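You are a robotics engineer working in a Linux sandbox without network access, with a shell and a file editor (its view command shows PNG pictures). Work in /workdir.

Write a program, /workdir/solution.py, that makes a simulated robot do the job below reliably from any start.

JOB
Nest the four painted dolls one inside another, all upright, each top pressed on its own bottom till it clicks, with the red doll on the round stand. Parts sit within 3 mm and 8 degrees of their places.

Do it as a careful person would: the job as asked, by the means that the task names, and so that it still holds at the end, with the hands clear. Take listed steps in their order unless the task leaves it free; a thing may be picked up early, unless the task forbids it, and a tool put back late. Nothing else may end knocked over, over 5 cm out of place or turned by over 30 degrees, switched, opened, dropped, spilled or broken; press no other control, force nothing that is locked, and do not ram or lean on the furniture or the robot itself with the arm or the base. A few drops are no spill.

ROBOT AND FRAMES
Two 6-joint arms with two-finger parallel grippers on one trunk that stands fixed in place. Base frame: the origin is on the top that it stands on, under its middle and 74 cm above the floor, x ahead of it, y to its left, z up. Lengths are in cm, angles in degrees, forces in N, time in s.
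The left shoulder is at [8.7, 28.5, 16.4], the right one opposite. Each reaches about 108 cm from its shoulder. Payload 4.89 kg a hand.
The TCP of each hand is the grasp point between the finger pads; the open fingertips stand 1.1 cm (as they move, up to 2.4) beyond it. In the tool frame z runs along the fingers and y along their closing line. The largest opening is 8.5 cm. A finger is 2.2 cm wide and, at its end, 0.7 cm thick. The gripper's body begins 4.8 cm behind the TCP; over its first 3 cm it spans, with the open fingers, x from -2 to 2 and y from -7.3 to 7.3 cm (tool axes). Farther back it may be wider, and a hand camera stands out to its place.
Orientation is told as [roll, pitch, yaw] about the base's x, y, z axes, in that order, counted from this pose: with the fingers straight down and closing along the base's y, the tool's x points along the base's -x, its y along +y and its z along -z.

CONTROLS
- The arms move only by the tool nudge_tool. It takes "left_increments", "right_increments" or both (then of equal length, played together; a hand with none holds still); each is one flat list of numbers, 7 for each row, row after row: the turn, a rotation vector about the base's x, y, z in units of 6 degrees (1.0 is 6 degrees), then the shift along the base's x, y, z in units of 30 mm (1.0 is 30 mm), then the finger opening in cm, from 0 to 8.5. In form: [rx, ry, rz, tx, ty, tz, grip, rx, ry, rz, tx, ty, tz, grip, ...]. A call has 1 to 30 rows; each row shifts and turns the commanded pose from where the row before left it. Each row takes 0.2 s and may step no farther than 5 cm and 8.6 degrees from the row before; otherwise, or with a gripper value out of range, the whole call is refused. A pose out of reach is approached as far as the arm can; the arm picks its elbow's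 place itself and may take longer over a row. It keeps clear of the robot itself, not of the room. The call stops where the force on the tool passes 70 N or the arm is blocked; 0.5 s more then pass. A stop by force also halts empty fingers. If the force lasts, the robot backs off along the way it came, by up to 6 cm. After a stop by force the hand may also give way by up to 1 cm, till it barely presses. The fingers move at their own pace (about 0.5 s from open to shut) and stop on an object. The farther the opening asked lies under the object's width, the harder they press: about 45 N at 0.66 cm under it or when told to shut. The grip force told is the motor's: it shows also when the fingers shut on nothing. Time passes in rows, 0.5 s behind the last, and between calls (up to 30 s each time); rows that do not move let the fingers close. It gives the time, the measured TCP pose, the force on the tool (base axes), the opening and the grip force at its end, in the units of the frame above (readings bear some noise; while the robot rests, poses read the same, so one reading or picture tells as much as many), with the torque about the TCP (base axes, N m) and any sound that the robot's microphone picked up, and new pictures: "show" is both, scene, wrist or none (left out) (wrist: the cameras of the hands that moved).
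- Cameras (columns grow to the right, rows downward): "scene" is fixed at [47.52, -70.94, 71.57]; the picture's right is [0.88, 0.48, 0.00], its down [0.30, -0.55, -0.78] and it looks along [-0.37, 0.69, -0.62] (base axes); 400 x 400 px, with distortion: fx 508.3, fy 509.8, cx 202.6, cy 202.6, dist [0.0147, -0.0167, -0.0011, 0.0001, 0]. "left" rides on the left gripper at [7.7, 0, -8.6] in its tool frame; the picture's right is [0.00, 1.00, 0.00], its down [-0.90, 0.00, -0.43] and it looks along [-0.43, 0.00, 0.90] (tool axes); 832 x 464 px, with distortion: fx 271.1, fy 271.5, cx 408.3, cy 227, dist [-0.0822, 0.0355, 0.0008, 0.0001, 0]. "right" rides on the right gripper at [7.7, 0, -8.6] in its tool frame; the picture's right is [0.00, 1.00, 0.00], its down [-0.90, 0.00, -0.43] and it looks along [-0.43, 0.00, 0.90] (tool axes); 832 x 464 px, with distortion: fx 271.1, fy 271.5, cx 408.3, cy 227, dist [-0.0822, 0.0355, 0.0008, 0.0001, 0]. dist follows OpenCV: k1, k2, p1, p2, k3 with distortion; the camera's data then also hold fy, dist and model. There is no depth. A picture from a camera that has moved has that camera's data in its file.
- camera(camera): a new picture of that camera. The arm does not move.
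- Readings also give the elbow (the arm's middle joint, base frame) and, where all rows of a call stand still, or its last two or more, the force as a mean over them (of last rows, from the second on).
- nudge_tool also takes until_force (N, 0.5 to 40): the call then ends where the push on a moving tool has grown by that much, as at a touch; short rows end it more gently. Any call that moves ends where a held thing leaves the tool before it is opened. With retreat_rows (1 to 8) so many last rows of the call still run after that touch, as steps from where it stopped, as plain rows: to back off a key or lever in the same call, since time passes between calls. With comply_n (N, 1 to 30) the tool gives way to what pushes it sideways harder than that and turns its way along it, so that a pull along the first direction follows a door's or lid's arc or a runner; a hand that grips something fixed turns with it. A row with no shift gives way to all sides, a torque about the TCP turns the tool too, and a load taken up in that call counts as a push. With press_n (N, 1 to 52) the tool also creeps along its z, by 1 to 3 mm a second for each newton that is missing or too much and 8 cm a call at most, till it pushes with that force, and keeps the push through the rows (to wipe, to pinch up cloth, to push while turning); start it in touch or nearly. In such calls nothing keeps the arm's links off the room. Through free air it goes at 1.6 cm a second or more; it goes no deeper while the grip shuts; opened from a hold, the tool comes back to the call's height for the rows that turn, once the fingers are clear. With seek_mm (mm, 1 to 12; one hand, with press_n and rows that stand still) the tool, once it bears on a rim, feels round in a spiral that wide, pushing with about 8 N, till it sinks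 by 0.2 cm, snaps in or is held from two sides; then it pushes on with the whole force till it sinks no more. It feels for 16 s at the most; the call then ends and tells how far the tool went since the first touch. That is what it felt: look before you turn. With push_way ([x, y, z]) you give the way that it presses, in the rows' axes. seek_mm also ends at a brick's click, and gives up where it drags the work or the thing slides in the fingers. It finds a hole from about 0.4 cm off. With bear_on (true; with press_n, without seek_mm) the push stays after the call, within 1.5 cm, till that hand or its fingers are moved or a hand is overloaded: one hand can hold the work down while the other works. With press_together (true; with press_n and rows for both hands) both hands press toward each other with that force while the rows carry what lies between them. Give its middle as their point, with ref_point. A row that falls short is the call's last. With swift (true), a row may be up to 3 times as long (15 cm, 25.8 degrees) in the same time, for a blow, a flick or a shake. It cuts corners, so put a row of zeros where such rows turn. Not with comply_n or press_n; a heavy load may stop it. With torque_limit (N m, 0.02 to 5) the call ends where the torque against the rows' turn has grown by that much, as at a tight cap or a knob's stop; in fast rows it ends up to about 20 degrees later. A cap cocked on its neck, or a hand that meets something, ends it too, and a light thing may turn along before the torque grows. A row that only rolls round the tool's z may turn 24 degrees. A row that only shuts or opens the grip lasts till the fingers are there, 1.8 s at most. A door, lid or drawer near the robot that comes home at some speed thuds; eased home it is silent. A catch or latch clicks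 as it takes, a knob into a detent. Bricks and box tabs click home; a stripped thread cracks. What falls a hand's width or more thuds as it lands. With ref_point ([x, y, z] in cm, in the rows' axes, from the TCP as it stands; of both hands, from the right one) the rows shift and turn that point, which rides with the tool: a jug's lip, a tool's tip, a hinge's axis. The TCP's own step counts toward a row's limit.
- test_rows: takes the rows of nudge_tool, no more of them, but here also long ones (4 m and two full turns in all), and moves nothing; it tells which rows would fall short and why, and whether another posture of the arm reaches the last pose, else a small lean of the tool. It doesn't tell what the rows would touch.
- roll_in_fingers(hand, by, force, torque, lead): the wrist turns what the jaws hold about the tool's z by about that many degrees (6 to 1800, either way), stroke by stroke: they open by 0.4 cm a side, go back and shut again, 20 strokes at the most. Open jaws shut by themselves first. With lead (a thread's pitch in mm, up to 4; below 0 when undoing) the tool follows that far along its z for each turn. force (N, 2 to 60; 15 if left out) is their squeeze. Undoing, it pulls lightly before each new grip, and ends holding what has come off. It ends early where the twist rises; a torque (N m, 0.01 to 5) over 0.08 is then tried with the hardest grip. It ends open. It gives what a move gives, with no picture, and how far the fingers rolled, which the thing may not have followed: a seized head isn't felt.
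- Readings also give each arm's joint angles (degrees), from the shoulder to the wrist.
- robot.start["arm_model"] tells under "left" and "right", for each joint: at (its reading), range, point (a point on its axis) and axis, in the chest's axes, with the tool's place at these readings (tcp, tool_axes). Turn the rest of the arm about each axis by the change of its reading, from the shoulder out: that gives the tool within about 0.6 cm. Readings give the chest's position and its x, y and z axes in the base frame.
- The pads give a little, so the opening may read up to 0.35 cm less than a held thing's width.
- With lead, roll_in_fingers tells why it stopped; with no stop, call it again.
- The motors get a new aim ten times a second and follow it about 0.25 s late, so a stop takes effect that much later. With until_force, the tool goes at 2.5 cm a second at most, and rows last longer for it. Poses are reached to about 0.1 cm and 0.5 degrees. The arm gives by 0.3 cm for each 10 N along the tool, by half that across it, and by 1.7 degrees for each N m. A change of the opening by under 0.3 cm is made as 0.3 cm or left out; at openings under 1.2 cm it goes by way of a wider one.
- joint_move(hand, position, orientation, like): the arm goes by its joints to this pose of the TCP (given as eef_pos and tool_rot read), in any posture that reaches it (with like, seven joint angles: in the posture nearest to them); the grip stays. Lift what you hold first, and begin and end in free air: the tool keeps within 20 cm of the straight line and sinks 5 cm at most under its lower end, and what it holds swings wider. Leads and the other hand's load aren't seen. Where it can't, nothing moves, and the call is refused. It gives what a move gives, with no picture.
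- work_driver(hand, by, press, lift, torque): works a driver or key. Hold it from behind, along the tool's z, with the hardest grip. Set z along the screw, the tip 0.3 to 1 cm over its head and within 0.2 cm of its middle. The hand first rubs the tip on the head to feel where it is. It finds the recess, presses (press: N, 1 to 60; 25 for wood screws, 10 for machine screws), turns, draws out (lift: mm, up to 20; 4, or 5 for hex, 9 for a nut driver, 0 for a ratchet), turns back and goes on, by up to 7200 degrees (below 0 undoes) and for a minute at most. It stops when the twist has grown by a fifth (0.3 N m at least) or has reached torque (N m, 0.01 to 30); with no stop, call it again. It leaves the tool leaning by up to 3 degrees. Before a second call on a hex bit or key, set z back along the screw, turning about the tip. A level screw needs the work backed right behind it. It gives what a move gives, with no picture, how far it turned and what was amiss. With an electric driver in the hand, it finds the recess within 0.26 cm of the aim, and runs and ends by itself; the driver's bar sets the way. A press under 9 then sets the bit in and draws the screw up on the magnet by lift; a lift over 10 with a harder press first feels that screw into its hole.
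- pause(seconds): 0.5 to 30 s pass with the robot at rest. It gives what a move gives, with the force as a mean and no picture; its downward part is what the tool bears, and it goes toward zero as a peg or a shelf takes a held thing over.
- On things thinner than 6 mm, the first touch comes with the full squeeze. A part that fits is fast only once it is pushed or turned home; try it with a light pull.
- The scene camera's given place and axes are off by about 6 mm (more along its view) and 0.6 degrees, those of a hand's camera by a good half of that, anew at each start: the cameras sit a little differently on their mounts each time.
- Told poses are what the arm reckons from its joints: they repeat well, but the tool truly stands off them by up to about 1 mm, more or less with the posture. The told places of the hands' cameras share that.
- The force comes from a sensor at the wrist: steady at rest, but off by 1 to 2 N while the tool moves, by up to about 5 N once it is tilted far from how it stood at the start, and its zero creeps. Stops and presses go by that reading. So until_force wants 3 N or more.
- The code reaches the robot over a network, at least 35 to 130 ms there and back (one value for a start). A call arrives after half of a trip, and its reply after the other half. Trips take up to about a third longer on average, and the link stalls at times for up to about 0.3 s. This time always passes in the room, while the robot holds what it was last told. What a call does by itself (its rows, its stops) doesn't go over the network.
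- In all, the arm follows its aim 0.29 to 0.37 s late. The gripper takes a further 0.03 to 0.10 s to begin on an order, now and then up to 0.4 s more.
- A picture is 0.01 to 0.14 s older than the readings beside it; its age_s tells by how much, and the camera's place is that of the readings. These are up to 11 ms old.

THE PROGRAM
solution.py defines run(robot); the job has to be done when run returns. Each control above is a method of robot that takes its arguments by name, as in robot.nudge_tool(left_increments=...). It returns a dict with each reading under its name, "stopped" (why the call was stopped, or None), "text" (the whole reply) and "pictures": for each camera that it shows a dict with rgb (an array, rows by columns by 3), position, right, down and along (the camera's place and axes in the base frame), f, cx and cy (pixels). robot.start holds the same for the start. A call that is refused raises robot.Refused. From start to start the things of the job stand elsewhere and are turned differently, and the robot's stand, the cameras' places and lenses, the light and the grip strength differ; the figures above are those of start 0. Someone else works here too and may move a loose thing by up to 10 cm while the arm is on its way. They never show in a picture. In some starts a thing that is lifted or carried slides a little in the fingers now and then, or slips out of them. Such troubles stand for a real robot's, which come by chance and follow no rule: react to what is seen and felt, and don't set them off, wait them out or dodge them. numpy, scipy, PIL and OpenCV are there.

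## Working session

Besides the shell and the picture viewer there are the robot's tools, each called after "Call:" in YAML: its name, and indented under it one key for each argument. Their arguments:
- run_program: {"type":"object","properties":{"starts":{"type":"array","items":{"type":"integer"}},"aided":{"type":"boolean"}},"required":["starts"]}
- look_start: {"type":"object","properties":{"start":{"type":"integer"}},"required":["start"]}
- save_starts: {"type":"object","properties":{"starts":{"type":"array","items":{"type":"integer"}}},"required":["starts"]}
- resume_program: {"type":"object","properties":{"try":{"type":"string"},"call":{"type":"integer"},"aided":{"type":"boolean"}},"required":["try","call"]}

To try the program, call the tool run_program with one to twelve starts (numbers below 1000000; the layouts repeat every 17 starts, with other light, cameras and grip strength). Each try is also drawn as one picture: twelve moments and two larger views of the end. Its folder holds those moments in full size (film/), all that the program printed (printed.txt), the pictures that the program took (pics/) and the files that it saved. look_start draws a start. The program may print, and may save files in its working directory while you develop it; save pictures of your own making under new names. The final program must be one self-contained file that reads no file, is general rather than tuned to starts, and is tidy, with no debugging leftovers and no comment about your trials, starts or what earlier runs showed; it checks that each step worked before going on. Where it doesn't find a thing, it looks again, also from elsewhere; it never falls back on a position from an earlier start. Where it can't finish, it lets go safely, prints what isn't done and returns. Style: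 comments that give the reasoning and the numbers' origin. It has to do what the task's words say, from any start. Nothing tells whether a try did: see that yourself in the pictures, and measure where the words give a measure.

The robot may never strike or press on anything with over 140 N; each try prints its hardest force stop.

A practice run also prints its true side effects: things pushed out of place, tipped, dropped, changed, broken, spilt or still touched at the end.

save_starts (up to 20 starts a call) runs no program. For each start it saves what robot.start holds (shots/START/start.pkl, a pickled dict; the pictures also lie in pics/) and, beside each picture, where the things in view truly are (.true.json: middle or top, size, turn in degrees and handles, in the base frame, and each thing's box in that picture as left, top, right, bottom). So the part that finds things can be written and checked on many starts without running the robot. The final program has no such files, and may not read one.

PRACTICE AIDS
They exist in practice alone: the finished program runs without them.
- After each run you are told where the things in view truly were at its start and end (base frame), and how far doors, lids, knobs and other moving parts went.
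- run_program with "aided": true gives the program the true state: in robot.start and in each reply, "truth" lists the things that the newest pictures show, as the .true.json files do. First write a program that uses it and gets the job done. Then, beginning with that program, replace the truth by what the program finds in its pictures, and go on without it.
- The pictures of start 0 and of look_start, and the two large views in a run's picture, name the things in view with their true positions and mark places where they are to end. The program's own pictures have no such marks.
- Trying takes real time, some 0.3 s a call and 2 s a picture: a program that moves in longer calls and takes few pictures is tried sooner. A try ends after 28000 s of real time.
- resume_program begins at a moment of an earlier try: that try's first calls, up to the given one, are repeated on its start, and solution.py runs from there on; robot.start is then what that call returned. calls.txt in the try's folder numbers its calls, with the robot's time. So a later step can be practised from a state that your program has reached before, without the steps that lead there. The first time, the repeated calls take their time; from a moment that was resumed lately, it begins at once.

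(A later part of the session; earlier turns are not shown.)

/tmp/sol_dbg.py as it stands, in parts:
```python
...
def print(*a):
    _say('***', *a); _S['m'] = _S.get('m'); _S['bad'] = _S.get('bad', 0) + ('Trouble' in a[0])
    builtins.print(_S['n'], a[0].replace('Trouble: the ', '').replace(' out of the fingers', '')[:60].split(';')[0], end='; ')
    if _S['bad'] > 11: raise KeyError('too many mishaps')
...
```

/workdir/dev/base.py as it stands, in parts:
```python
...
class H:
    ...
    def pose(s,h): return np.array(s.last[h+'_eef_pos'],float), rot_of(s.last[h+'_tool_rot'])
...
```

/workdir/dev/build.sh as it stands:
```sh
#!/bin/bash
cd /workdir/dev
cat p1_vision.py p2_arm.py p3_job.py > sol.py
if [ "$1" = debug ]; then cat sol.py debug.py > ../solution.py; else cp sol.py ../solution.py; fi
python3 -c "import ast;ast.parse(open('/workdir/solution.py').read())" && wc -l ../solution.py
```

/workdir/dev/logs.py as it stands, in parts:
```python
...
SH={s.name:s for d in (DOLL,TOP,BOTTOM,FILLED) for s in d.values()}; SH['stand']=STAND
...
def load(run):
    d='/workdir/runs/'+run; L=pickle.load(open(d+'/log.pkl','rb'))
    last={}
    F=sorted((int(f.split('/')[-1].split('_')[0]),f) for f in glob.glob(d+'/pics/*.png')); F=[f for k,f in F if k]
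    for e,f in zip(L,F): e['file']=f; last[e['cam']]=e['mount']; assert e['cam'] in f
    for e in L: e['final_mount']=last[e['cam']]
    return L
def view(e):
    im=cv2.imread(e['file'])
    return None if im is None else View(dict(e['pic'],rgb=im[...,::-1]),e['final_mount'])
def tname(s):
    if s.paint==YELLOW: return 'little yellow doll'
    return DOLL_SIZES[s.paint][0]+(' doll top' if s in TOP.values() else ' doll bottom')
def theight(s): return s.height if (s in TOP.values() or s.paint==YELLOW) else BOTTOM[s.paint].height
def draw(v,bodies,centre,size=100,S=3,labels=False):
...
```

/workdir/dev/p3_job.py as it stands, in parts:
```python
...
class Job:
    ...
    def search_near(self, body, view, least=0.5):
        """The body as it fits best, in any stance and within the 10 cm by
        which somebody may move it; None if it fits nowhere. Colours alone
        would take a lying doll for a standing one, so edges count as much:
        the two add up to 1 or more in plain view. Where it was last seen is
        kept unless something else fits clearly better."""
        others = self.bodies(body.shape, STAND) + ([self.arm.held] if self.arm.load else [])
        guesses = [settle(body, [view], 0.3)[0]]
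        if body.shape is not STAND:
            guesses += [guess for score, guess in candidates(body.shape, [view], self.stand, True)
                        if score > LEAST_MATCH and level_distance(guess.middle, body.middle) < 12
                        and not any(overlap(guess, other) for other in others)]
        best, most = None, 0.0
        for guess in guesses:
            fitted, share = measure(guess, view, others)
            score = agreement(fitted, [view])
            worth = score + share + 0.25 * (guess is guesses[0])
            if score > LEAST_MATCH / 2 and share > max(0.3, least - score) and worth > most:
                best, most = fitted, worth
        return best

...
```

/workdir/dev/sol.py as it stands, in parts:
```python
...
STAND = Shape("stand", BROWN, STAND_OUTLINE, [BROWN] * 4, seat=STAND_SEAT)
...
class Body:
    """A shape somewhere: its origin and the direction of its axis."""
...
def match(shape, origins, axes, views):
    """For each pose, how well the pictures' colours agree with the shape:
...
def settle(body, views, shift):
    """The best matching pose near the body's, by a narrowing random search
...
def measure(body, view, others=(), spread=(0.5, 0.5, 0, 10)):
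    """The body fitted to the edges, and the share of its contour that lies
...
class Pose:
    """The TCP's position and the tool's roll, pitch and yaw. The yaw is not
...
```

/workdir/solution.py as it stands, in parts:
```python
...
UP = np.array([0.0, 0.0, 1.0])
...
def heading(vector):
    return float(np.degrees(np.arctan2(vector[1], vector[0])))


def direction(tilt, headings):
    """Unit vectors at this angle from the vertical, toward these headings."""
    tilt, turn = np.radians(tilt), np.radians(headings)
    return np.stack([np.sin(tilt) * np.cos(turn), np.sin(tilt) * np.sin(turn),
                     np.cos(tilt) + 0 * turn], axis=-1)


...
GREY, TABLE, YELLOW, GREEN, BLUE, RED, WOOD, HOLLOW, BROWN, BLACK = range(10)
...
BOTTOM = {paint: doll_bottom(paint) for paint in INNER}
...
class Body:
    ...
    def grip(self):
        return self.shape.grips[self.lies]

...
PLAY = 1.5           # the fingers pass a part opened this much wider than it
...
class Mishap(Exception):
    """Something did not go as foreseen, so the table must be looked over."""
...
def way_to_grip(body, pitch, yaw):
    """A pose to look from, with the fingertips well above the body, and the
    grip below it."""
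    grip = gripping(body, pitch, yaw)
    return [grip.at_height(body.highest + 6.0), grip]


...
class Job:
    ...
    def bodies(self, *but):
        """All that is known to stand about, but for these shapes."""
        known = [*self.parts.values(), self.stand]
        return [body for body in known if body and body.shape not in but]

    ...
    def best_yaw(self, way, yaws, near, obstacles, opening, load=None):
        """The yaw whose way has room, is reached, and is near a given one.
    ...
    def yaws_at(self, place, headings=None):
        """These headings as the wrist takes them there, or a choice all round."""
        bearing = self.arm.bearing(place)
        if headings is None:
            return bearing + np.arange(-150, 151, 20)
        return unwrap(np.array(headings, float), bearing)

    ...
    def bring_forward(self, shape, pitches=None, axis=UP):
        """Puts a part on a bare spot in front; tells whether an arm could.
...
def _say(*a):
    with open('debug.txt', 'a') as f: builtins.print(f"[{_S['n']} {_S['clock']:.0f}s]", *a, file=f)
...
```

Call:
run_program:
  starts: [123,126,129,131,132,133]
  aided: true

```text
start 123: the program ran to its end; ended at 824 s after 764 calls; force stops 0; side effects: none; picture: runs/022_start123/film.png
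truly, at the start (base frame, cm): red doll bottom middle [13.4, -15.7, 2.7], turned -62.0 degrees; blue doll bottom middle [32.8, 36.8, 2.2], turned -170.0 degrees; green doll bottom middle [23.6, 18.5, 1.6], turned 180.0 degrees; little yellow doll middle [16.7, 3.6, 2.0], turned 153.0 degrees; green doll top middle [43.0, 2.0, 1.9], turned -146.0 degrees; blue doll top middle [29.9, -1.4, 2.7], turned -113.0 degrees; red doll top middle [35.8, 26.5, 3.4], turned 171.0 degrees
truly, at the end (base frame, cm): red doll bottom middle [32.2, 10.2, 4.3], turned -64.0 degrees; red doll top middle [32.2, 10.2, 10.0], turned 171.0 degrees; paint brush middle [28.3, 65.1, 0.6], turned 120.0 degrees
161 Trouble: test drop; 325 green doll slipped; 479 Trouble: test drop; 614 red top slipped; 672 Trouble: test drop; 764 The dolls are nested and on the stand.;

start 126: the program ran to its end; ended at 647 s after 617 calls; force stops 0; side effects: none; picture: runs/022_start126/film.png
truly, at the start (base frame, cm): red doll bottom middle [34.3, 26.1, 2.7], turned -29.0 degrees; blue doll bottom middle [19.2, 10.6, 2.2], turned 68.0 degrees; green doll bottom middle [15.7, -6.4, 1.6], turned -98.0 degrees; little yellow doll middle [31.7, 6.4, 2.0], turned 106.0 degrees; green doll top middle [8.3, -28.9, 1.9], turned -49.0 degrees; blue doll top middle [24.9, 22.6, 2.7], turned -151.0 degrees; red doll top middle [42.2, -23.2, 3.4], turned -12.0 degrees; paint pot middle [65.0, -50.0, 2.6], turned -90.0 degrees; paint brush middle [66.0, -36.0, 0.6], turned -15.0 degrees
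truly, at the end (base frame, cm): red doll bottom middle [24.4, 0.1, 4.3], turned -34.0 degrees; red doll top middle [24.4, 0.1, 10.0], turned 0.0 degrees
284 Trouble: test drop; 407 Trouble: test drop; 527 Trouble: test drop; 617 The dolls are nested and on the stand.;

start 129: the program ran to its end; ended at 718 s after 663 calls; force stops 0; side effects: none; picture: runs/022_start129/film.png
truly, at the start (base frame, cm): red doll bottom middle [16.6, -2.0, 2.7], turned -7.0 degrees; blue doll bottom middle [40.4, 19.4, 2.2], turned 106.0 degrees; green doll bottom middle [41.8, 2.3, 1.6], turned -162.0 degrees; little yellow doll middle [26.6, -0.9, 2.0], turned 51.0 degrees; green doll top middle [30.4, 30.5, 1.9], turned 84.0 degrees; blue doll top middle [40.7, -22.8, 2.7], turned 13.0 degrees; red doll top middle [28.3, 21.4, 3.4], turned -54.0 degrees
truly, at the end (base frame, cm): red doll bottom middle [30.5, 10.0, 4.3], turned -2.0 degrees; red doll top middle [30.5, 10.0, 10.0], turned -51.0 degrees
153 green top slipped; 230 Trouble: test drop; 446 Trouble: test drop; 568 Trouble: test drop; 663 The dolls are nested and on the stand.;

start 131: the program ran to its end; ended at 647 s after 564 calls; force stops 0; side effects: none; picture: runs/022_start131/film.png
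truly, at the start (base frame, cm): red doll bottom middle [22.8, 9.8, 2.7], turned -94.0 degrees; blue doll bottom middle [29.6, 21.7, 2.2], turned -98.0 degrees; green doll bottom middle [36.8, 14.6, 1.6], turned 37.0 degrees; little yellow doll middle [9.1, -6.0, 2.0], turned -52.0 degrees; green doll top middle [39.8, 21.2, 1.9], turned -72.0 degrees; blue doll top middle [34.4, -20.6, 2.7], turned 166.0 degrees; red doll top middle [44.9, -7.4, 3.4], turned -143.0 degrees
truly, at the end (base frame, cm): red doll bottom middle [30.5, -0.1, 4.3], turned -97.0 degrees; red doll top middle [30.5, -0.1, 10.0], turned -134.0 degrees
170 Trouble: test drop; 345 Trouble: test drop; 472 Trouble: test drop; 564 The dolls are nested and on the stand.;

start 132: the program ran to its end; ended at 589 s after 524 calls; force stops 0; side effects: none; picture: runs/022_start132/film.png
truly, at the start (base frame, cm): red doll bottom middle [52.2, -23.5, 2.7], turned 154.0 degrees; blue doll bottom middle [35.0, -16.3, 2.2], turned 143.0 degrees; green doll bottom middle [24.6, 0.3, 1.6], turned -63.0 degrees; little yellow doll middle [24.9, -13.8, 2.0], turned -56.0 degrees; green doll top middle [18.1, 3.3, 1.9], turned 14.0 degrees; blue doll top middle [14.5, -22.0, 2.7], turned -80.0 degrees; red doll top middle [29.0, 21.9, 3.4], turned -63.0 degrees
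truly, at the end (base frame, cm): red doll bottom middle [30.5, -5.0, 4.3], turned 152.0 degrees; red doll top middle [30.5, -5.0, 10.0], turned -81.0 degrees
162 Trouble: test drop; 310 Trouble: test drop; 429 Trouble: test drop; 524 The dolls are nested and on the stand.;

start 133: the program ran to its end; ended at 615 s after 622 calls; force stops 0; side effects: none; picture: runs/022_start133/film.png
truly, at the start (base frame, cm): red doll bottom middle [12.4, -2.8, 2.7], turned 27.0 degrees; blue doll bottom middle [32.2, -12.7, 2.2], turned 172.0 degrees; green doll bottom middle [5.3, -25.0, 1.6], turned 170.0 degrees; little yellow doll middle [36.9, -5.4, 2.0], turned -110.0 degrees; green doll top middle [30.2, 14.1, 1.9], turned 156.0 degrees; blue doll top middle [22.6, -9.9, 2.7], turned 4.0 degrees; red doll top middle [24.4, 35.7, 3.4], turned -139.0 degrees
truly, at the end (base frame, cm): red doll bottom middle [30.5, 0.0, 4.3], turned 29.0 degrees; red doll top middle [30.5, 0.0, 10.0], turned -149.0 degrees
165 Trouble: test drop; 315 Trouble: test drop; 533 Trouble: test drop; 622 The dolls are nested and on the stand.;
```

```bash
cd /workdir; for s in 123 126 129 131 132 133; do echo == $s; grep -E '\*\*\*|STEP (scen|press|stand|push)|NOT|Error|lower False|heard snap| push ' runs/022_start$s/debug.txt | sed -E 's/ [0-9]+s\]/]/; s/; looking.*//; s/stopped None//' | grep -v 'test drop' | cut -c1-75 | tr '\n' '|' | tr -s ' '; echo; done
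```

```text
== 123
[125] push 1.7|[159] STEP scenario drop (0, 0.6, 3.0)|[189] STEP stand_up [('green top', [24.3, 27.7, 1.2], 103, -87)]|[228] push 0.0|[232] STEP stand_up [('green top', [44.1, 17.8, 1.2], 103, 39)]|[262] push 0.3|[298] heard snap stopped stopped in row 6 (left hand): the force on the t|[298] push 0.2|[325] *** Trouble: the green doll slipped out of the fingers|[353] STEP stand_up [('green doll', [29.0, 17.7, 1.6], 93, -88)]|[385] push 0.7|[446] push 1.9|[477] STEP scenario drop (0, 0, 0.6)|[508] STEP press_home ['blue top', 'blue bottom with a doll in it', 'blue d|[545] heard snap [32.87, 36.79, 8.32] [-1.2, 0.2, 5.2]|[545] push 2.9|[586] push 1.3|[614] *** Trouble: the red top slipped out of the fingers|[670] STEP scenario drop (0.3, 0, 1.5)|[700] STEP press_home ['red top', 'red bottom with a doll in it', 'red doll|[720] heard snap [13.47, -15.74, 9.87] [-1.6, 1.4, 9.0]|[720] push 7.0|[756] push 2.3|[764] *** The dolls are nested and on the stand.|
== 126
[129] push 1.5|[250] push 0.8|[282] STEP scenario drop (0, 0, 0.6)|[313] STEP press_home ['green top', 'green bottom with a doll in it', 'gree|[333] heard snap [15.78, -6.47, 6.6] [-0.9, -0.2, 7.7]|[333] push 5.7|[372] push 2.5|[405] STEP scenario drop (0.3, 0, 1.5)|[435] STEP press_home ['blue top', 'blue bottom with a doll in it', 'blue d|[455] heard snap [19.23, 10.69, 8.28] [-0.8, -0.4, 7.8]|[455] push 7.5|[494] push 1.7|[525] STEP scenario drop (0, 0.6, 3.0)|[555] STEP press_home ['red top', 'red bottom with a doll in it', 'red doll|[572] heard snap [34.33, 26.08, 9.85] [-1.1, 0.4, 7.8]|[572] push 7.9|[609] push 1.3|[617] *** The dolls are nested and on the stand.|
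== 129
[129] push 1.2|[153] *** Trouble: the green top slipped out of the fingers|[228] STEP scenario drop (0, 0.6, 3.0)|[258] STEP stand_up [('green top', [42.1, 12.0, 1.2], 103, -92)]|[297] push -0.6|[301] STEP stand_up [('green top', [48.3, 12.4, 1.2], 103, -50)]|[334] push 1.2|[369] heard snap stopped stopped in row 6 (left hand): the force on the t|[369] push 0.2|[410] push 1.6|[444] STEP scenario drop (0, 0, 0.6)|[474] STEP press_home ['blue top', 'blue bottom with a doll in it', 'blue d|[491] heard snap [40.38, 19.35, 8.21] [0.0, 0.9, 5.9]|[491] push 5.4|[532] push 2.3|[566] STEP scenario drop (0.3, 0, 1.5)|[596] STEP press_home ['red top', 'red bottom with a doll in it', 'red doll|[614] heard snap [16.6, -2.0, 9.9] [-1.2, 0.2, 11.0]|[614] push 8.5|[655] push 2.2|[663] *** The dolls are nested and on the stand.|
== 131
[135] push 0.7|[168] STEP scenario drop (0.3, 0, 1.5)|[198] STEP stand_up [('green top', [39.1, 17.1, 1.2], 103, 58)]|[237] push 0.5|[274] heard snap stopped stopped in row 6 (left hand): the force on the t|[274] push 0.4|[312] push 2.4|[343] STEP scenario drop (0, 0.6, 3.0)|[373] STEP press_home ['blue top', 'blue bottom with a doll in it', 'blue d|[398] heard snap [29.64, 21.75, 8.24] [0.0, -0.7, 6.3]|[398] push 5.6|[438] push 0.8|[470] STEP scenario drop (0, 0, 0.6)|[500] STEP press_home ['red top', 'red bottom with a doll in it', 'red doll|[517] heard snap [22.77, 9.94, 9.89] [-0.1, -0.7, 8.2]|[517] push 7.9|[556] push 2.2|[564] *** The dolls are nested and on the stand.|
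== 132
[128] push 1.7|[160] STEP scenario drop (0, 0, 0.6)|[190] STEP press_home ['green top', 'green bottom with a doll in it', 'gree|[210] heard snap [24.63, 0.24, 6.61] [0.7, -0.5, 9.2]|[210] push 6.2|[248] push 1.6|[308] STEP scenario drop (0.3, 0, 1.5)|[339] STEP press_home ['blue top', 'blue bottom with a doll in it', 'blue d|[357] heard snap [35.73, -16.54, 8.39] [-0.6, 0.1, 3.3]|[357] push 0.2|[394] push 1.8|[427] STEP scenario drop (0, 0.6, 3.0)|[457] STEP press_home ['red top', 'red bottom with a doll in it', 'red doll|[476] heard snap [52.22, -23.56, 9.88] [-1.3, 1.0, 6.0]|[476] push 4.5|[515] push 2.5|[524] *** The dolls are nested and on the stand.|
== 133
[128] push 1.9|[163] STEP scenario drop (0, 0, 0.6)|[199] STEP press_home ['green top', 'green bottom with a doll in it', 'gree|[243] heard snap [5.3, -25.02, 6.61] [0.8, -0.7, 7.4]|[243] push 5.8|[280] push 2.0|[313] STEP scenario drop (0.3, 0, 1.5)|[343] STEP press_home ['blue top', 'blue bottom with a doll in it', 'blue d|[363] heard snap [32.14, -12.71, 8.28] [-1.0, -1.1, 9.3]|[363] push 6.3|[400] push 1.5|[497] push 0.6|[531] STEP scenario drop (0, 0.6, 3.0)|[562] STEP press_home ['red top', 'red bottom with a doll in it', 'red doll|[578] heard snap [12.39, -2.81, 9.9] [-0.1, -0.2, 5.7]|[578] push 4.3|[614] push 1.8|[622] *** The dolls are nested and on the stand.|
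```

```bash
cd /workdir/dev; cat > scen_b.py <<'E'

# ---- scenario: a bottom is first laid on its side or turned over
_next = Job.next_step; _st = {'k': 0}
def _next_b(self):
    if _st['k'] == 0:
        _st['k'] = 1
        k = int(abs(self.arm.robot.start['pictures']['scene']['position'][0]) * 1000)
        shape = BOTTOM[(GREEN, BLUE, RED)[k % 3]]
        _say('STEP scenario', shape.name)
        self.bring_forward(shape)
        ok = any(self.bring_forward(shape, [(45, -40)], a) for a in direction(85, [180, 135, -135, 90, -90]))
        _say('STEP scenario laid', ok)
        def pg(body, pitch):
            return self.best_yaw(lambda yaw: way_to_grip(body, pitch, yaw), self.yaws_at(body.middle, [heading(body.axis) + 180]), self.arm.pose.angles[2], self.bodies(body.shape), body.grip.width + PLAY)
        self.plan_grip = pg
        try: ok = self.bring_forward(shape, [(52, -43)], -UP)
        finally: del self.plan_grip
        _say('STEP scenario inverted', ok)
        raise Mishap('test')
    return _next(self)
Job.next_step = _next_b
E
./build.sh debug; cat scen_b.py >> ../solution.py
```

```text
1741 ../solution.py
```

Call:
run_program:
  starts: [123,126,129,131,132,133]
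  aided: true

```text
start 123: the program ran to its end; ended at 387 s after 371 calls; force stops 0; side effects: none; picture: runs/023_start123/film.png
truly, at the start (base frame, cm): red doll bottom middle [13.4, -15.7, 2.7], turned -62.0 degrees; blue doll bottom middle [32.8, 36.8, 2.2], turned -170.0 degrees; green doll bottom middle [23.6, 18.5, 1.6], turned 180.0 degrees; little yellow doll middle [16.7, 3.6, 2.0], turned 153.0 degrees; green doll top middle [43.0, 2.0, 1.9], turned -146.0 degrees; blue doll top middle [29.9, -1.4, 2.7], turned -113.0 degrees; red doll top middle [35.8, 26.5, 3.4], turned 171.0 degrees
truly, at the end (base frame, cm): red doll bottom middle [32.2, 10.3, 4.3], turned -64.0 degrees; red doll top middle [32.2, 10.3, 10.0], turned 164.0 degrees; paint brush middle [28.3, 65.1, 0.6], turned 120.0 degrees
105 A part has moved; 371 The dolls are nested and on the stand.;

start 126: the program ran to its end; ended at 471 s after 493 calls; force stops 0; side effects: none; picture: runs/023_start126/film.png
truly, at the start (base frame, cm): red doll bottom middle [34.3, 26.1, 2.7], turned -29.0 degrees; blue doll bottom middle [19.2, 10.6, 2.2], turned 68.0 degrees; green doll bottom middle [15.7, -6.4, 1.6], turned -98.0 degrees; little yellow doll middle [31.7, 6.4, 2.0], turned 106.0 degrees; green doll top middle [8.3, -28.9, 1.9], turned -49.0 degrees; blue doll top middle [24.9, 22.6, 2.7], turned -151.0 degrees; red doll top middle [42.2, -23.2, 3.4], turned -12.0 degrees; paint pot middle [65.0, -50.0, 2.6], turned -90.0 degrees; paint brush middle [66.0, -36.0, 0.6], turned -15.0 degrees
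truly, at the end (base frame, cm): red doll bottom middle [24.6, 0.0, 4.3], turned -38.0 degrees; blue doll bottom middle [24.7, 0.0, 4.2], turned 56.0 degrees; green doll bottom middle [24.8, 0.1, 4.0], turned -101.0 degrees; little yellow doll middle [24.7, 0.1, 4.8], turned 135.0 degrees; green doll top middle [24.8, 0.1, 7.1], turned -58.0 degrees; red doll top middle [24.6, 0.0, 10.0], turned -11.0 degrees
106 A part has moved; 493 The dolls are nested and on the stand.;

start 129: the program ran to its end; ended at 685 s after 639 calls; force stops 0; side effects: none; picture: runs/023_start129/film.png
truly, at the start (base frame, cm): red doll bottom middle [16.6, -2.0, 2.7], turned -7.0 degrees; blue doll bottom middle [40.4, 19.4, 2.2], turned 106.0 degrees; green doll bottom middle [41.8, 2.3, 1.6], turned -162.0 degrees; little yellow doll middle [26.6, -0.9, 2.0], turned 51.0 degrees; green doll top middle [30.4, 30.5, 1.9], turned 84.0 degrees; blue doll top middle [40.7, -22.8, 2.7], turned 13.0 degrees; red doll top middle [28.3, 21.4, 3.4], turned -54.0 degrees
truly, at the end (base frame, cm): red doll bottom middle [30.5, 9.9, 4.3], turned -11.0 degrees; blue doll bottom middle [30.6, 10.0, 4.2], turned -99.0 degrees; green doll top middle [30.6, 10.0, 7.1], turned 130.0 degrees; blue doll top middle [30.6, 10.0, 8.5], turned 55.0 degrees; red doll top middle [30.5, 9.9, 10.0], turned -60.0 degrees
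164 blue bottom has turned in the fingers; 222 blue bottom slipped; 457 blue top slipped; 639 The dolls are nested and on the stand.;

start 131: the program ran to its end; ended at 577 s after 515 calls; force stops 0; side effects: none; picture: runs/023_start131/film.png
truly, at the start (base frame, cm): red doll bottom middle [22.8, 9.8, 2.7], turned -94.0 degrees; blue doll bottom middle [29.6, 21.7, 2.2], turned -98.0 degrees; green doll bottom middle [36.8, 14.6, 1.6], turned 37.0 degrees; little yellow doll middle [9.1, -6.0, 2.0], turned -52.0 degrees; green doll top middle [39.8, 21.2, 1.9], turned -72.0 degrees; blue doll top middle [34.4, -20.6, 2.7], turned 166.0 degrees; red doll top middle [44.9, -7.4, 3.4], turned -143.0 degrees
truly, at the end (base frame, cm): red doll bottom middle [30.5, 0.0, 4.3], turned -97.0 degrees; red doll top middle [30.5, 0.0, 10.0], turned -147.0 degrees
184 Trouble: test; 515 The dolls are nested and on the stand.;

start 132: the program ran to its end; ended at 463 s after 446 calls; force stops 0; side effects: none; picture: runs/023_start132/film.png
truly, at the start (base frame, cm): red doll bottom middle [52.2, -23.5, 2.7], turned 154.0 degrees; blue doll bottom middle [35.0, -16.3, 2.2], turned 143.0 degrees; green doll bottom middle [24.6, 0.3, 1.6], turned -63.0 degrees; little yellow doll middle [24.9, -13.8, 2.0], turned -56.0 degrees; green doll top middle [18.1, 3.3, 1.9], turned 14.0 degrees; blue doll top middle [14.5, -22.0, 2.7], turned -80.0 degrees; red doll top middle [29.0, 21.9, 3.4], turned -63.0 degrees
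truly, at the end (base frame, cm): red doll bottom middle [30.6, -5.0, 4.3], turned 155.0 degrees; red doll top middle [30.6, -5.0, 10.0], turned -55.0 degrees
150 A part has moved; 446 The dolls are nested and on the stand.;

start 133: the program ran to its end; ended at 736 s after 792 calls; force stops 0; side effects: none; picture: runs/023_start133/film.png
truly, at the start (base frame, cm): red doll bottom middle [12.4, -2.8, 2.7], turned 27.0 degrees; blue doll bottom middle [32.2, -12.7, 2.2], turned 172.0 degrees; green doll bottom middle [5.3, -25.0, 1.6], turned 170.0 degrees; little yellow doll middle [36.9, -5.4, 2.0], turned -110.0 degrees; green doll top middle [30.2, 14.1, 1.9], turned 156.0 degrees; blue doll top middle [22.6, -9.9, 2.7], turned 4.0 degrees; red doll top middle [24.4, 35.7, 3.4], turned -139.0 degrees
truly, at the end (base frame, cm): red doll bottom middle [30.5, 0.1, 4.3], turned 92.0 degrees; blue doll top middle [30.5, 0.1, 8.5], turned 21.0 degrees; red doll top middle [30.5, 0.1, 10.0], turned -136.0 degrees
189 Trouble: test; 682 red top does not go home; 792 The dolls are nested and on the stand.;
```

```bash
cd /workdir; for s in 129 131 133; do echo == $s; grep -E '\*\*\*|STEP|NOT|Error|lower False|PLAN' runs/023_start$s/debug.txt | sed -E 's/ [0-9]+s\]/]/; s/; looking.*//; s/stopped None//; s/tests.*//' | cut -c1-100 | tr -s ' ' | head -30; done; grep -A60 'PLAN red top -> red bottom' runs/023_start133/debug.txt | grep -vE 'PLAN' | cut -c1-150 | sed -n 3,32p
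```

```text
== 129
[94] STEP scenario blue bottom
[96] PLAN blue bottom -> bare table [42. 18. 0.] left [ 0. -4. 0.] 
[136] PLAN blue bottom -> bare table [42. 18. 0.] right None 
[138] PLAN blue bottom -> bare table [42. 18. 0.] left None 
[140] PLAN blue bottom -> bare table [42. 18. 0.] left [ 45. 74. -40.] 
[164] *** Trouble: the blue bottom has turned in the fingers
[164] STEP free_hand []
[197] STEP stand_up [('blue bottom', [42.4, 17.6, 2.2], 85, -135)]
[203] PLAN blue bottom -> bare table [40. 20. 0.] left [ 45. -135. -40.] 
[222] *** Trouble: the blue bottom slipped out of the fingers
[222] STEP free_hand []
[250] STEP stand_up [('blue bottom', [47.9, 18.4, 2.2], 85, 16)]
[254] PLAN blue bottom -> bare table [46. 16. 0.] right [ 37. 16. -48.] 
[301] PLAN yellow doll -> green bottom [41.73 2.29 0. ] right [ 0. 197. 0.] 
[359] PLAN green top -> green bottom with a doll in it [41.82 2.39 0. ] left [ 0. 74. 0.] 
[399] PLAN green doll -> blue bottom [46.04 15.98 0. ] left [ 0. 76. 0.] 
[436] PLAN blue top -> blue bottom with a doll in it [45.92 16.04 0. ] left [ 0. 59. 0.] 
[457] *** Trouble: the blue top slipped out of the fingers
[457] STEP free_hand []
[488] PLAN blue top -> blue bottom with a doll in it [45.79 16.07 0. ] right [ 0. -1. 0.] 
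[526] PLAN blue doll -> red bottom [16.69 -2.02 0. ] right [ 0. -5. 0.] 
[561] PLAN red top -> red bottom with a doll in it [16.66 -2.07 0. ] right [ 0. 49. 0.] 
[600] PLAN red doll -> stand [30.5 9.96 0. ] right [ 0. 46. 0.] 
[639] *** The dolls are nested and on the stand.
== 131
[95] STEP scenario green bottom
[97] PLAN green bottom -> bare table [36. 12. 0.] left [ 0. -13. 0.] 
[139] PLAN green bottom -> bare table [36. 12. 0.] right None 
[141] PLAN green bottom -> bare table [36. 12. 0.] left None 
[143] PLAN green bottom -> bare table [36. 12. 0.] left [ 45. 83. -40.] 
[178] STEP scenario laid True
[184] PLAN green bottom -> bare table [36. 12. 0.] right None 
[184] STEP scenario inverted False
[184] *** Trouble: test
[184] STEP free_hand []
[210] STEP look_at [('green bottom', [35.5, 12.5, 1.6], 85, -122)]
[216] STEP seek True
[216] STEP stand_up [('green bottom', [35.6, 12.6, 1.6], 85, -136)]
[218] PLAN green bottom -> bare table [36. 12. 0.] left [ 45. -136. -40.] 
[254] PLAN yellow doll -> green bottom [36. 12.11 0. ] left [ 0. -140. 0.] 
[291] PLAN green top -> green bottom with a doll in it [36.03 12.12 0. ] left [ 0. -122. 0.] 
[331] PLAN green doll -> blue bottom [29.59 21.75 0. ] left [ 0. -117. 0.] 
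[367] PLAN blue top -> blue bottom with a doll in it [29.6 21.76 0. ] left [ 0. -104. 0.] 
[402] PLAN blue doll -> red bottom [22.73 9.9 0. ] left [ 0. -105. 0.] 
[439] PLAN red top -> red bottom with a doll in it [22.8 9.9 0. ] left [ 0. -90. 0.] 
[477] PLAN red doll -> stand [30.54 -0.03 0. ] left [ 0. -91. 0.] 
[515] *** The dolls are nested and on the stand.
== 133
[95] STEP scenario red bottom
[97] PLAN red bottom -> bare table [ 26. -20. 0.] left [ 0. -95. 0.] 
[141] PLAN red bottom -> bare table [ 26. -20. 0.] left [ 45. -50. -40.] 
[178] STEP scenario laid True
[189] PLAN red bottom -> bare table [ 26. -20. 0.] right None 
[189] STEP scenario inverted False
[189] *** Trouble: test
[189] STEP free_hand []
[215] STEP stand_up [('red bottom', [26.2, -19.9, 2.8], 85, -178)]
[217] PLAN red bottom -> bare table [ 40. -20. 0.] left [ 45. -178. -40.] 
[265] PLAN yellow doll -> green bottom [ 5.34 -24.81 0. ] left [ 0. -173. 0.] 
[301] PLAN green top -> green bottom with a doll in it [ 5.36 -25.03 0. ] left [ 0. -158. 0
[339] PLAN green doll -> blue bottom [ 32.24 -12.56 0. ] left [ 0. -149. 0.] 
[375] PLAN blue top -> blue bottom with a doll in it [ 32.28 -12.71 0. ] left [ 0. -128. 0.]
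[410] PLAN blue doll -> red bottom [ 39.93 -20.07 0. ] left [ 0. -122. 0.] 
[484] PLAN red top -> red bottom with a doll in it [ 39.95 -20.04 0. ] right None 
[484] STEP stage ['red top']
[570] PLAN red top -> bare table [26. 20. 0.] left [25. 14. 25.] 
[609] PLAN red top -> red bottom with a doll in it [ 39.95 -20.04 0. ] left [0. 9. 0.] 
[639] lower False off [ 0.01 -0.04 0.47] clicked False gap 4.16
[653] lower False off [ 0.03 -0.04 0.49] clicked False gap 4.16
[667] lower False off [ 0.03 -0.03 0.51] clicked False gap 4.16
[681] lower False off [-0.01 -0.06 0.5 ] clicked False gap 4.16
[682] *** Trouble: the red top does not go home
[682] STEP free_hand []
[718] PLAN red top -> red bottom with a doll in it [ 39.85 -19.95 0. ] right [ 0. -5. 0.] 
[756] PLAN red doll -> stand [30.48 0.01 0. ] right [0. 4. 0.] 
[792] *** The dolls are nested and on the stand.
[580 509s]   locate red top [24.37 35.72  0.  ] tilt 0 s 0.66 q 0.98 err [-0.03  0.02  0.02] ttilt 0
[584 513s]   locate red top [24.35 35.76  0.  ] tilt 0 s 0.66 q 0.87 err [0.05 0.06 0.02] ttilt 0
[592 519s]   load [26.02 19.94  1.54] slide 0.00 like 0.91 tilt 0 gap 4.16 err [0.01 0.05 0.06] ttilt 1
[595 521s]   load [25.95 19.99  1.41] slide 0.00 like 0.91 tilt 0 gap 4.16 err [ 0.04 -0.    0.03] ttilt 1
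[603 529s]   push 0.5
[603 529s]   lower True off [0.02 0.04 0.01] clicked False gap 4.16
[607 533s]   locate red top [25.96 19.98  0.  ] tilt 0 s 0.62 q 0.92 err [-0.04 -0.02  0.02] ttilt 0
[615 537s]   locate red top [26.03 19.99  0.  ] tilt 0 s 0.64 q 0.93 err [ 0.03 -0.01  0.02] ttilt 0
[619 544s]   locate red top [25.96 20.01  0.  ] tilt 0 s 0.61 q 0.90 err [-0.04  0.01  0.02] ttilt 0
[624 549s]   locate red top [25.98 19.71  0.  ] tilt 0 s 0.48 q 0.35 err [-0.02 -0.39  0.02] ttilt 0
[632 559s]   load [ 47.67 -20.09  11.11] slide 0.00 like 0.97 tilt 0 gap 4.16 err [-0.03 -0.3   0.03] ttilt 0
[632 559s]   locate red bottom with a doll in it [ 40.   -20.05   0.  ] tilt 0 s 0.61 q 0.98 err [0.1  0.05 0.03] ttilt 0
[635 562s]   load [ 40.04 -20.04  11.09] slide 0.00 like 0.96 tilt 0 gap 4.16 err [-0.06 -0.35  0.01] ttilt 0
[635 562s]   locate red bottom with a doll in it [ 39.97 -20.08   0.  ] confirm s 0.36 q 1.00 d [-0.03 -0.03] err [0.07 0.02 0.03] ttilt 0
[639 568s]   lower False off [ 0.01 -0.04  0.47] clicked False gap 4.16
[646 573s]   load [ 47.62 -20.15  11.07] slide 0.00 like 0.96 tilt 0 gap 4.16 err [-0.07 -0.36 -0.01] ttilt 0
[646 573s]   locate red bottom with a doll in it [ 39.98 -20.04   0.  ] tilt 0 s 0.55 q 1.00 err [0.08 0.06 0.03] ttilt 0
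[649 576s]   load [ 40.   -20.    11.11] slide 0.00 like 0.96 tilt 0 gap 4.16 err [-0.08 -0.29  0.03] ttilt 1
[649 576s]   locate red bottom with a doll in it [ 39.96 -20.09   0.  ] confirm s 0.43 q 0.91 d [-0.02 -0.05] err [0.06 0.01 0.03] ttilt 0
[653 582s]   lower False off [ 0.03 -0.04  0.49] clicked False gap 4.16
[660 587s]   load [ 47.65 -20.12  11.06] slide 0.00 like 0.94 tilt 0 gap 4.16 err [-0.04 -0.33 -0.02] ttilt 1
[660 587s]   locate red bottom with a doll in it [ 40.01 -20.06   0.  ] tilt 0 s 0.58 q 1.00 err [0.11 0.04 0.03] ttilt 0
[663 590s]   load [ 39.99 -20.14  11.15] slide 0.00 like 0.93 tilt 0 gap 4.16 err [-0.09 -0.33 -0.03] ttilt 1
[663 590s]   locate red bottom with a doll in it [ 39.95 -20.08   0.  ] confirm s 0.34 q 0.95 d [-0.06 -0.01] err [0.05 0.02 0.03] ttilt 0
[667 596s]   lower False off [ 0.03 -0.03  0.51] clicked False gap 4.16
[674 601s]   load [ 47.63 -20.13  11.08] slide 0.00 like 0.93 tilt 0 gap 4.16 err [-0.08 -0.32  0.  ] ttilt 1
[674 601s]   locate red bottom with a doll in it [ 40.02 -20.03   0.  ] tilt 0 s 0.55 q 0.96 err [0.12 0.07 0.03] ttilt 0
[677 604s]   load [ 40.03 -20.02  11.05] slide 0.00 like 0.93 tilt 0 gap 4.16 err [-0.05 -0.33 -0.03] ttilt 1
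[677 604s]   locate red bottom with a doll in it [ 39.96 -20.06   0.  ] confirm s 0.40 q 0.93 d [-0.06 -0.03] err [0.06 0.04 0.03] ttilt 0
[681 610s]   lower False off [-0.01 -0.06  0.5 ] clicked False gap 4.16
```

```bash
cd /workdir/dev; cat > t_hand.py <<'E'
from logs import *
import sys,re,os
rows=[]
for d in sorted(glob.glob('/workdir/runs/0*_start*')):
    r=os.path.basename(d)
    if int(r[:3])<int(sys.argv[1]) or not os.path.exists(d+'/log.pkl'): continue
    L=pickle.load(open(d+'/log.pkl','rb'))
    loc={}
    for l in open(d+'/debug.txt'):
        m=re.match(r'\[(\d+) \d+s\]   locate (.*?) \[(.*?)\] tilt (\d+) s (\S+) q (\S+)',l)
        if m: loc[int(m[1])]=(m[2],np.array(m[3].split(),float),int(m[4]),float(m[5]),float(m[6]))
    for i,e in enumerate(L[:-1]):
        if e['n'] in loc and e['load'] is None and L[i+1]['load'] and i and L[i-1]['n'] in loc:
            nm,o,tilt,s,q=loc[e['n']]; sh=SH[nm]; t=e['truth'].get(tname(sh))
            if not t or tilt>10: continue
            P=Pose(*e['pose']); o0=loc[L[i-1]['n']][1]; g=sh.grips[0].height
            tr=np.array(t['centre']); tr[2]=o[2]
            f=lambda p:((p+UP*g-P.position)@P.axes)[:2]
            rows.append((r,e['n'],nm,s,q,*f(o),*f(o0),*f(tr),loc[L[i-1]['n']][4],P.angles[1],P.axes[:2,:2].ravel(),tr[:2]))
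A=np.array([x[3:13] for x in rows]); print(len(A))
for nm in sorted({x[2] for x in rows}):
    B=A[[x[2]==nm and abs(x[12])<5 for x in rows]]
    if len(B)<3: continue
    e=B[:,2:4]-B[:,6:8]; e0=B[:,4:6]-B[:,6:8]
    print(f'{nm:14} n {len(B)} q {B[:,1].mean():.2f} min {B[:,1].min():.2f} | closed err mean {e.mean(0)} sd {e.std(0)} max {abs(e).max(0)} | before sd {e0.std(0)} max {abs(e0).max(0)} | true y sd {B[:,7].std():.2f} max {abs(B[:,7]).max():.2f}')
for x in rows:
    if max(abs(x[5]-x[9]),abs(x[6]-x[10]))>0.17: print(x[:3],np.array(x[3:13]))
E
OMP_NUM_THREADS=1 python3 t_hand.py 16 | cut -c1-220
python3 - <<'E'
from logs import *
L=load('023_start133'); ims=[]
for n in (619,624):
    e=[e for e in L if e['n']==n][0]; v=view(e); N=e['notes']; print([(x[1],round(x[3],2)) for x in N])
    ims.append(draw(v,[Body(SH[x[0]],x[1],x[2]) for x in N[:1]],[26,20,3],260,2))
cv2.imwrite('v.png',np.hstack(ims))
E
```

```text
433
blue doll      n 55 q 0.78 min 0.52 | closed err mean [0.05 0.01] sd [0.05 0.07] max [0.18 0.18] | before sd [0.05 0.05] max [0.19 0.15] | true y sd 0.04 max 0.10
blue top       n 55 q 0.75 min 0.57 | closed err mean [0.09 0.02] sd [0.06 0.06] max [0.21 0.15] | before sd [0.06 0.06] max [0.21 0.14] | true y sd 0.05 max 0.12
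green doll     n 57 q 0.72 min 0.56 | closed err mean [0.04 0.02] sd [0.05 0.07] max [0.16 0.23] | before sd [0.05 0.05] max [0.16 0.14] | true y sd 0.05 max 0.16
green top      n 59 q 0.71 min 0.59 | closed err mean [0.06 0.03] sd [0.05 0.06] max [0.18 0.2 ] | before sd [0.05 0.05] max [0.19 0.12] | true y sd 0.05 max 0.11
red doll       n 61 q 0.86 min 0.30 | closed err mean [0.04 0.02] sd [0.08 0.05] max [0.48 0.14] | before sd [0.05 0.05] max [0.22 0.13] | true y sd 0.04 max 0.11
red top        n 56 q 0.83 min 0.35 | closed err mean [0.08 0.01] sd [0.05 0.08] max [0.2  0.38] | before sd [0.05 0.06] max [0.18 0.14] | true y sd 0.04 max 0.10
yellow doll    n 57 q 0.83 min 0.71 | closed err mean [0.05 0.  ] sd [0.06 0.05] max [0.15 0.12] | before sd [0.05 0.04] max [0.19 0.11] | true y sd 0.04 max 0.11
('016_start11', 362, 'red doll') [ 0.49  0.3   0.39  0.16  0.04 -0.03 -0.09  0.02  0.95  0.1 ]
('016_start12', 227, 'blue top') [ 0.61  0.78  0.    0.05 -0.01  0.04 -0.17 -0.09  0.85 -0.1 ]
('017_start100', 388, 'blue top') [ 0.84  0.72  0.08  0.01  0.03 -0.   -0.11 -0.06  0.8   0.1 ]
('017_start108', 742, 'red top') [ 0.69  0.44  0.07  0.39 -0.05  0.04 -0.11  0.05  0.96 45.2 ]
('017_start109', 354, 'blue top') [ 0.85  0.81  0.11  0.04  0.07  0.03 -0.1   0.01  0.81  0.1 ]
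('021_start126', 236, 'green top') [ 0.78  0.54 -0.17  0.01 -0.22 -0.02 -0.22 -0.21  0.43 45.1 ]
('021_start126', 273, 'green top') [ 0.62  0.73 -0.01  0.14  0.02  0.05 -0.07 -0.07  0.9  -0.2 ]
('021_start126', 307, 'green doll') [ 0.52  0.73 -0.07  0.11 -0.05  0.01 -0.1  -0.07  0.87  0.3 ]
('021_start126', 414, 'red top') [ 0.5   0.85  0.    0.16 -0.    0.02 -0.09 -0.03  0.92 -0.3 ]
('021_start130', 319, 'blue doll') [ 0.74  0.78 -0.01 -0.02  0.01 -0.04 -0.18 -0.05  0.89 -0.3 ]
('021_start130', 354, 'red top') [ 0.58  0.72  0.04 -0.01  0.02 -0.02 -0.14  0.02  0.79  0.2 ]
('021_start130', 388, 'red doll') [ 0.59  0.92  0.03 -0.03  0.02  0.   -0.19 -0.02  0.96 -0.1 ]
('021_start131', 242, 'blue top') [ 0.58  0.78  0.02  0.06  0.   -0.03 -0.17 -0.02  0.88 -0.3 ]
('022_start123', 282, 'green top') [ 0.7   0.72  0.03  0.03  0.01 -0.01 -0.15  0.04  0.86 -0.1 ]
('022_start126', 515, 'red top') [ 0.69  0.82 -0.03  0.13 -0.01  0.01 -0.19 -0.05  0.89 -0.2 ]
('023_start126', 240, 'green top') [ 0.75  0.53 -0.16  0.19 -0.22  0.01 -0.28 -0.11  0.46 45.1 ]
('023_start126', 280, 'green top') [ 0.63  0.67  0.03  0.13  0.04 -0.   -0.03 -0.06  0.76  0.2 ]
('023_start126', 319, 'green doll') [ 0.58  0.77 -0.04  0.12 -0.    0.02 -0.09 -0.11  0.93  0.1 ]
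('023_start126', 394, 'blue doll') [ 0.74  0.66 -0.04  0.09  0.01  0.01 -0.08 -0.09  0.86 -0.1 ]
('023_start129', 111, 'blue bottom') [ 0.49  0.72 -0.02  0.02 -0.03  0.01 -0.22 -0.02  0.73 -0.1 ]
('023_start131', 382, 'blue top') [ 0.54  0.75  0.01  0.06  0.01  0.01 -0.19  0.04  0.84 -0.5 ]
('023_start131', 454, 'red top') [ 0.48  0.79 -0.01  0.03 -0.03 -0.   -0.21 -0.04  0.86  0.1 ]
('023_start133', 624, 'red top') [ 0.48  0.35  0.07 -0.32  0.04 -0.02 -0.01  0.06  0.9   0.1 ]
[(array([25.96, 20.01,  0.  ]), np.float64(0.9)), (array([25.96, 20.01,  0.  ]), np.float64(0.9)), (array([28.27, 19.8 ,  2.98]), np.float64(0.35)), (array([28.24, 19.33,  2.98]), np.float64(0.34)), (array([28.1 , 21.2 ,  2.98]), np.float64(0.3))]
[(array([25.98, 19.71,  0.  ]), np.float64(0.35)), (array([25.98, 19.8 ,  0.  ]), np.float64(0.32)), (array([28.01, 21.54,  2.98]), np.float64(0.39)), (array([28.3 , 19.43,  2.98]), np.float64(0.36)), (array([28.44, 19.31,  2.98]), np.float64(0.42))]
```

View /workdir/dev/v.png

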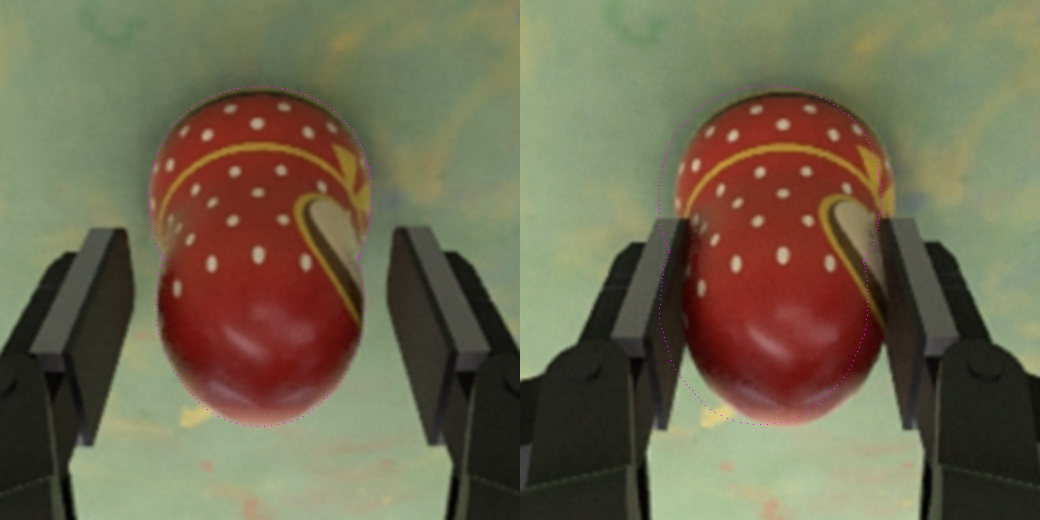

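```bash
cd /workdir/dev; python3 - <<'E'
p=open('p3_job.py').read()
def rep(a,b):
    global p
    assert p.count(a)==1,a
    p=p.replace(a,b)
rep('''        guesses = [settle(body, [view], 0.3)[0]]
''','''        guesses = [body, settle(body, [view], 0.3)[0]]
''')
rep('''(guess is guesses[0])''','''(guess in guesses[:2])''')
open('p3_job.py','w').write(p)
E
./build.sh debug
cat > t_hand2.py <<'E'
from logs import *
import sys,re,os,multiprocessing as mp
class J(Job):
    def __init__(s,e):
        s.parts={SH[n]:Body(SH[n],o,a) for n,o,a in e['parts'] if n!='stand'}
        s.stand=[Body(STAND,o,a) for n,o,a in e['parts'] if n=='stand'][0]
        s.arm=type('A',(),{'load':None})
def one(r):
    d='/workdir/runs/'+r; L=load(r); loc={}; out=[]
    for l in open(d+'/debug.txt'):
        m=re.match(r'\[(\d+) \d+s\]   locate (.*?) \[(.*?)\] tilt (\d+) s (\S+) q (\S+)',l)
        if m: loc[int(m[1])]=(m[2],np.array(m[3].split(),float),int(m[4]),float(m[5]),float(m[6]))
    for i,e in enumerate(L[:-1]):
        if e['n'] in loc and e['load'] is None and L[i+1]['load'] and i and L[i-1]['n'] in loc:
            nm,o,tilt,s,q=loc[e['n']]; sh=SH[nm]; t=e['truth'].get(tname(sh))
            if not t or (q>0.62): continue
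            j=J(e); v=view(e); b=j.search_near(j.parts[sh],v); q2=measure(b,v,j.bodies(sh,STAND))[1]
            c=lambda o,a:(o+a*theight(sh)/2-t['centre'])[:2]
            out.append(f"{r} {e['n']} {nm} tilt {tilt} old q {q} {c(o,b.axis)} new q {q2:.2f} {c(b.origin,b.axis)} before {c(j.parts[sh].origin,j.parts[sh].axis)}")
    return out
R=[os.path.basename(d) for d in sorted(glob.glob('/workdir/runs/0*_start*')) if int(os.path.basename(d)[:3])>=16 and os.path.exists(d+'/log.pkl')]
with mp.Pool(2) as p:
    for o in p.imap(one,R):
        for l in o: print(l)
E
OMP_NUM_THREADS=1 python3 t_hand2.py | cut -c1-200 | head -50
```

```text
1741 ../solution.py
016_start11 362 red doll tilt 0 old q 0.3 [-0.42  0.27] new q 0.78 [-0.11  0.05] before [-0.14 -0.01]
016_start15 268 green top tilt 0 old q 0.49 [-0.04  0.14] new q 0.53 [-0.04  0.14] before [-0.02  0.09]
017_start100 274 green top tilt 0 old q 0.56 [-0.17 -0.04] new q 0.55 [-0.17 -0.04] before [-0.11 -0.02]
017_start104 458 red top tilt 0 old q 0.61 [-0.05  0.  ] new q 0.72 [-0.03  0.01] before [-0.01 -0.04]
017_start105 160 green top tilt 0 old q 0.59 [-0.02  0.  ] new q 0.59 [-0.02  0.  ] before [-0.07  0.03]
017_start108 541 blue top tilt 0 old q 0.62 [-0.09 -0.01] new q 0.62 [-0.08 -0.01] before [-0.06 -0.06]
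017_start108 742 red top tilt 0 old q 0.44 [-0.22  0.36] new q 0.95 [-0.1  0. ] before [-0.09 -0.  ]
017_start109 248 green top tilt 0 old q 0.43 [-0.16 -0.03] new q 0.41 [-0.14 -0.03] before [-0.    0.07]
018_start101 188 green doll tilt 0 old q 0.57 [0.07 0.07] new q 0.58 [0.07 0.07] before [-0.03  0.11]
018_start101 860 green doll tilt 0 old q 0.62 [0.04 0.14] new q 0.62 [0.04 0.14] before [0.01 0.14]
018_start118 263 blue doll tilt 0 old q 0.52 [ 0.16 -0.08] new q 0.82 [ 0.17 -0.02] before [ 0.15 -0.02]
021_start124 278 green doll tilt 0 old q 0.6 [-0.06  0.06] new q 0.58 [-0.06  0.06] before [-0.05  0.01]
021_start125 292 blue top tilt 103 old q 0.6 [-0.03 -0.29] new q 0.72 [-0.03 -0.29] before [-0.33 -0.07]
021_start126 236 green top tilt 0 old q 0.54 [-0.23  0.02] new q 0.51 [-0.23  0.02] before [-0.17  0.07]
021_start128 424 blue doll tilt 93 old q 0.57 [ 0.14 -0.05] new q 0.60 [ 0.15 -0.03] before [ 0.17 -0.12]
021_start130 284 blue top tilt 0 old q 0.57 [-0.19 -0.1 ] new q 0.59 [-0.19 -0.1 ] before [-0.19 -0.13]
022_start123 212 green top tilt 103 old q 0.58 [0.14 0.04] new q 0.55 [0.14 0.04] before [ 0.05 -0.69]
022_start126 235 green top tilt 0 old q 0.53 [-0.2  -0.05] new q 0.56 [-0.2  -0.05] before [-0.23  0.06]
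022_start129 282 green top tilt 103 old q 0.43 [-0.64 -0.07] new q 0.61 [-0.08 -0.11] before [-0.02 -0.23]
022_start129 433 blue top tilt 0 old q 0.62 [-0.01  0.  ] new q 0.58 [-0.01 -0.  ] before [ 0.04 -0.02]
022_start133 265 green doll tilt 0 old q 0.56 [-0.06  0.  ] new q 0.57 [-0.06 -0.  ] before [-0.04 -0.07]
023_start126 240 green top tilt 0 old q 0.53 [-0.34 -0.05] new q 0.54 [-0.34 -0.05] before [-0.15 -0.04]
023_start131 112 green bottom tilt 0 old q 0.52 [-0.12  0.07] new q 0.52 [-0.12  0.07] before [-0.16 -0.  ]
023_start131 344 green doll tilt 0 old q 0.62 [ 0.09 -0.01] new q 0.63 [ 0.09 -0.01] before [0.05 0.08]
023_start132 112 red bottom tilt 0 old q 0.6 [-0.06  0.13] new q 0.60 [-0.06  0.13] before [-0.02  0.04]
023_start133 114 red bottom tilt 0 old q 0.6 [0.02 0.01] new q 0.59 [0.02 0.01] before [ 0.02 -0.  ]
023_start133 241 red bottom tilt 85 old q 0.46 [0.06 0.11] new q 0.56 [ 0.12 -0.03] before [ 0.12 -0.02]
023_start133 624 red top tilt 0 old q 0.35 [-0.02 -0.39] new q 0.84 [-0.03  0.01] before [-0.04 -0.09]
```

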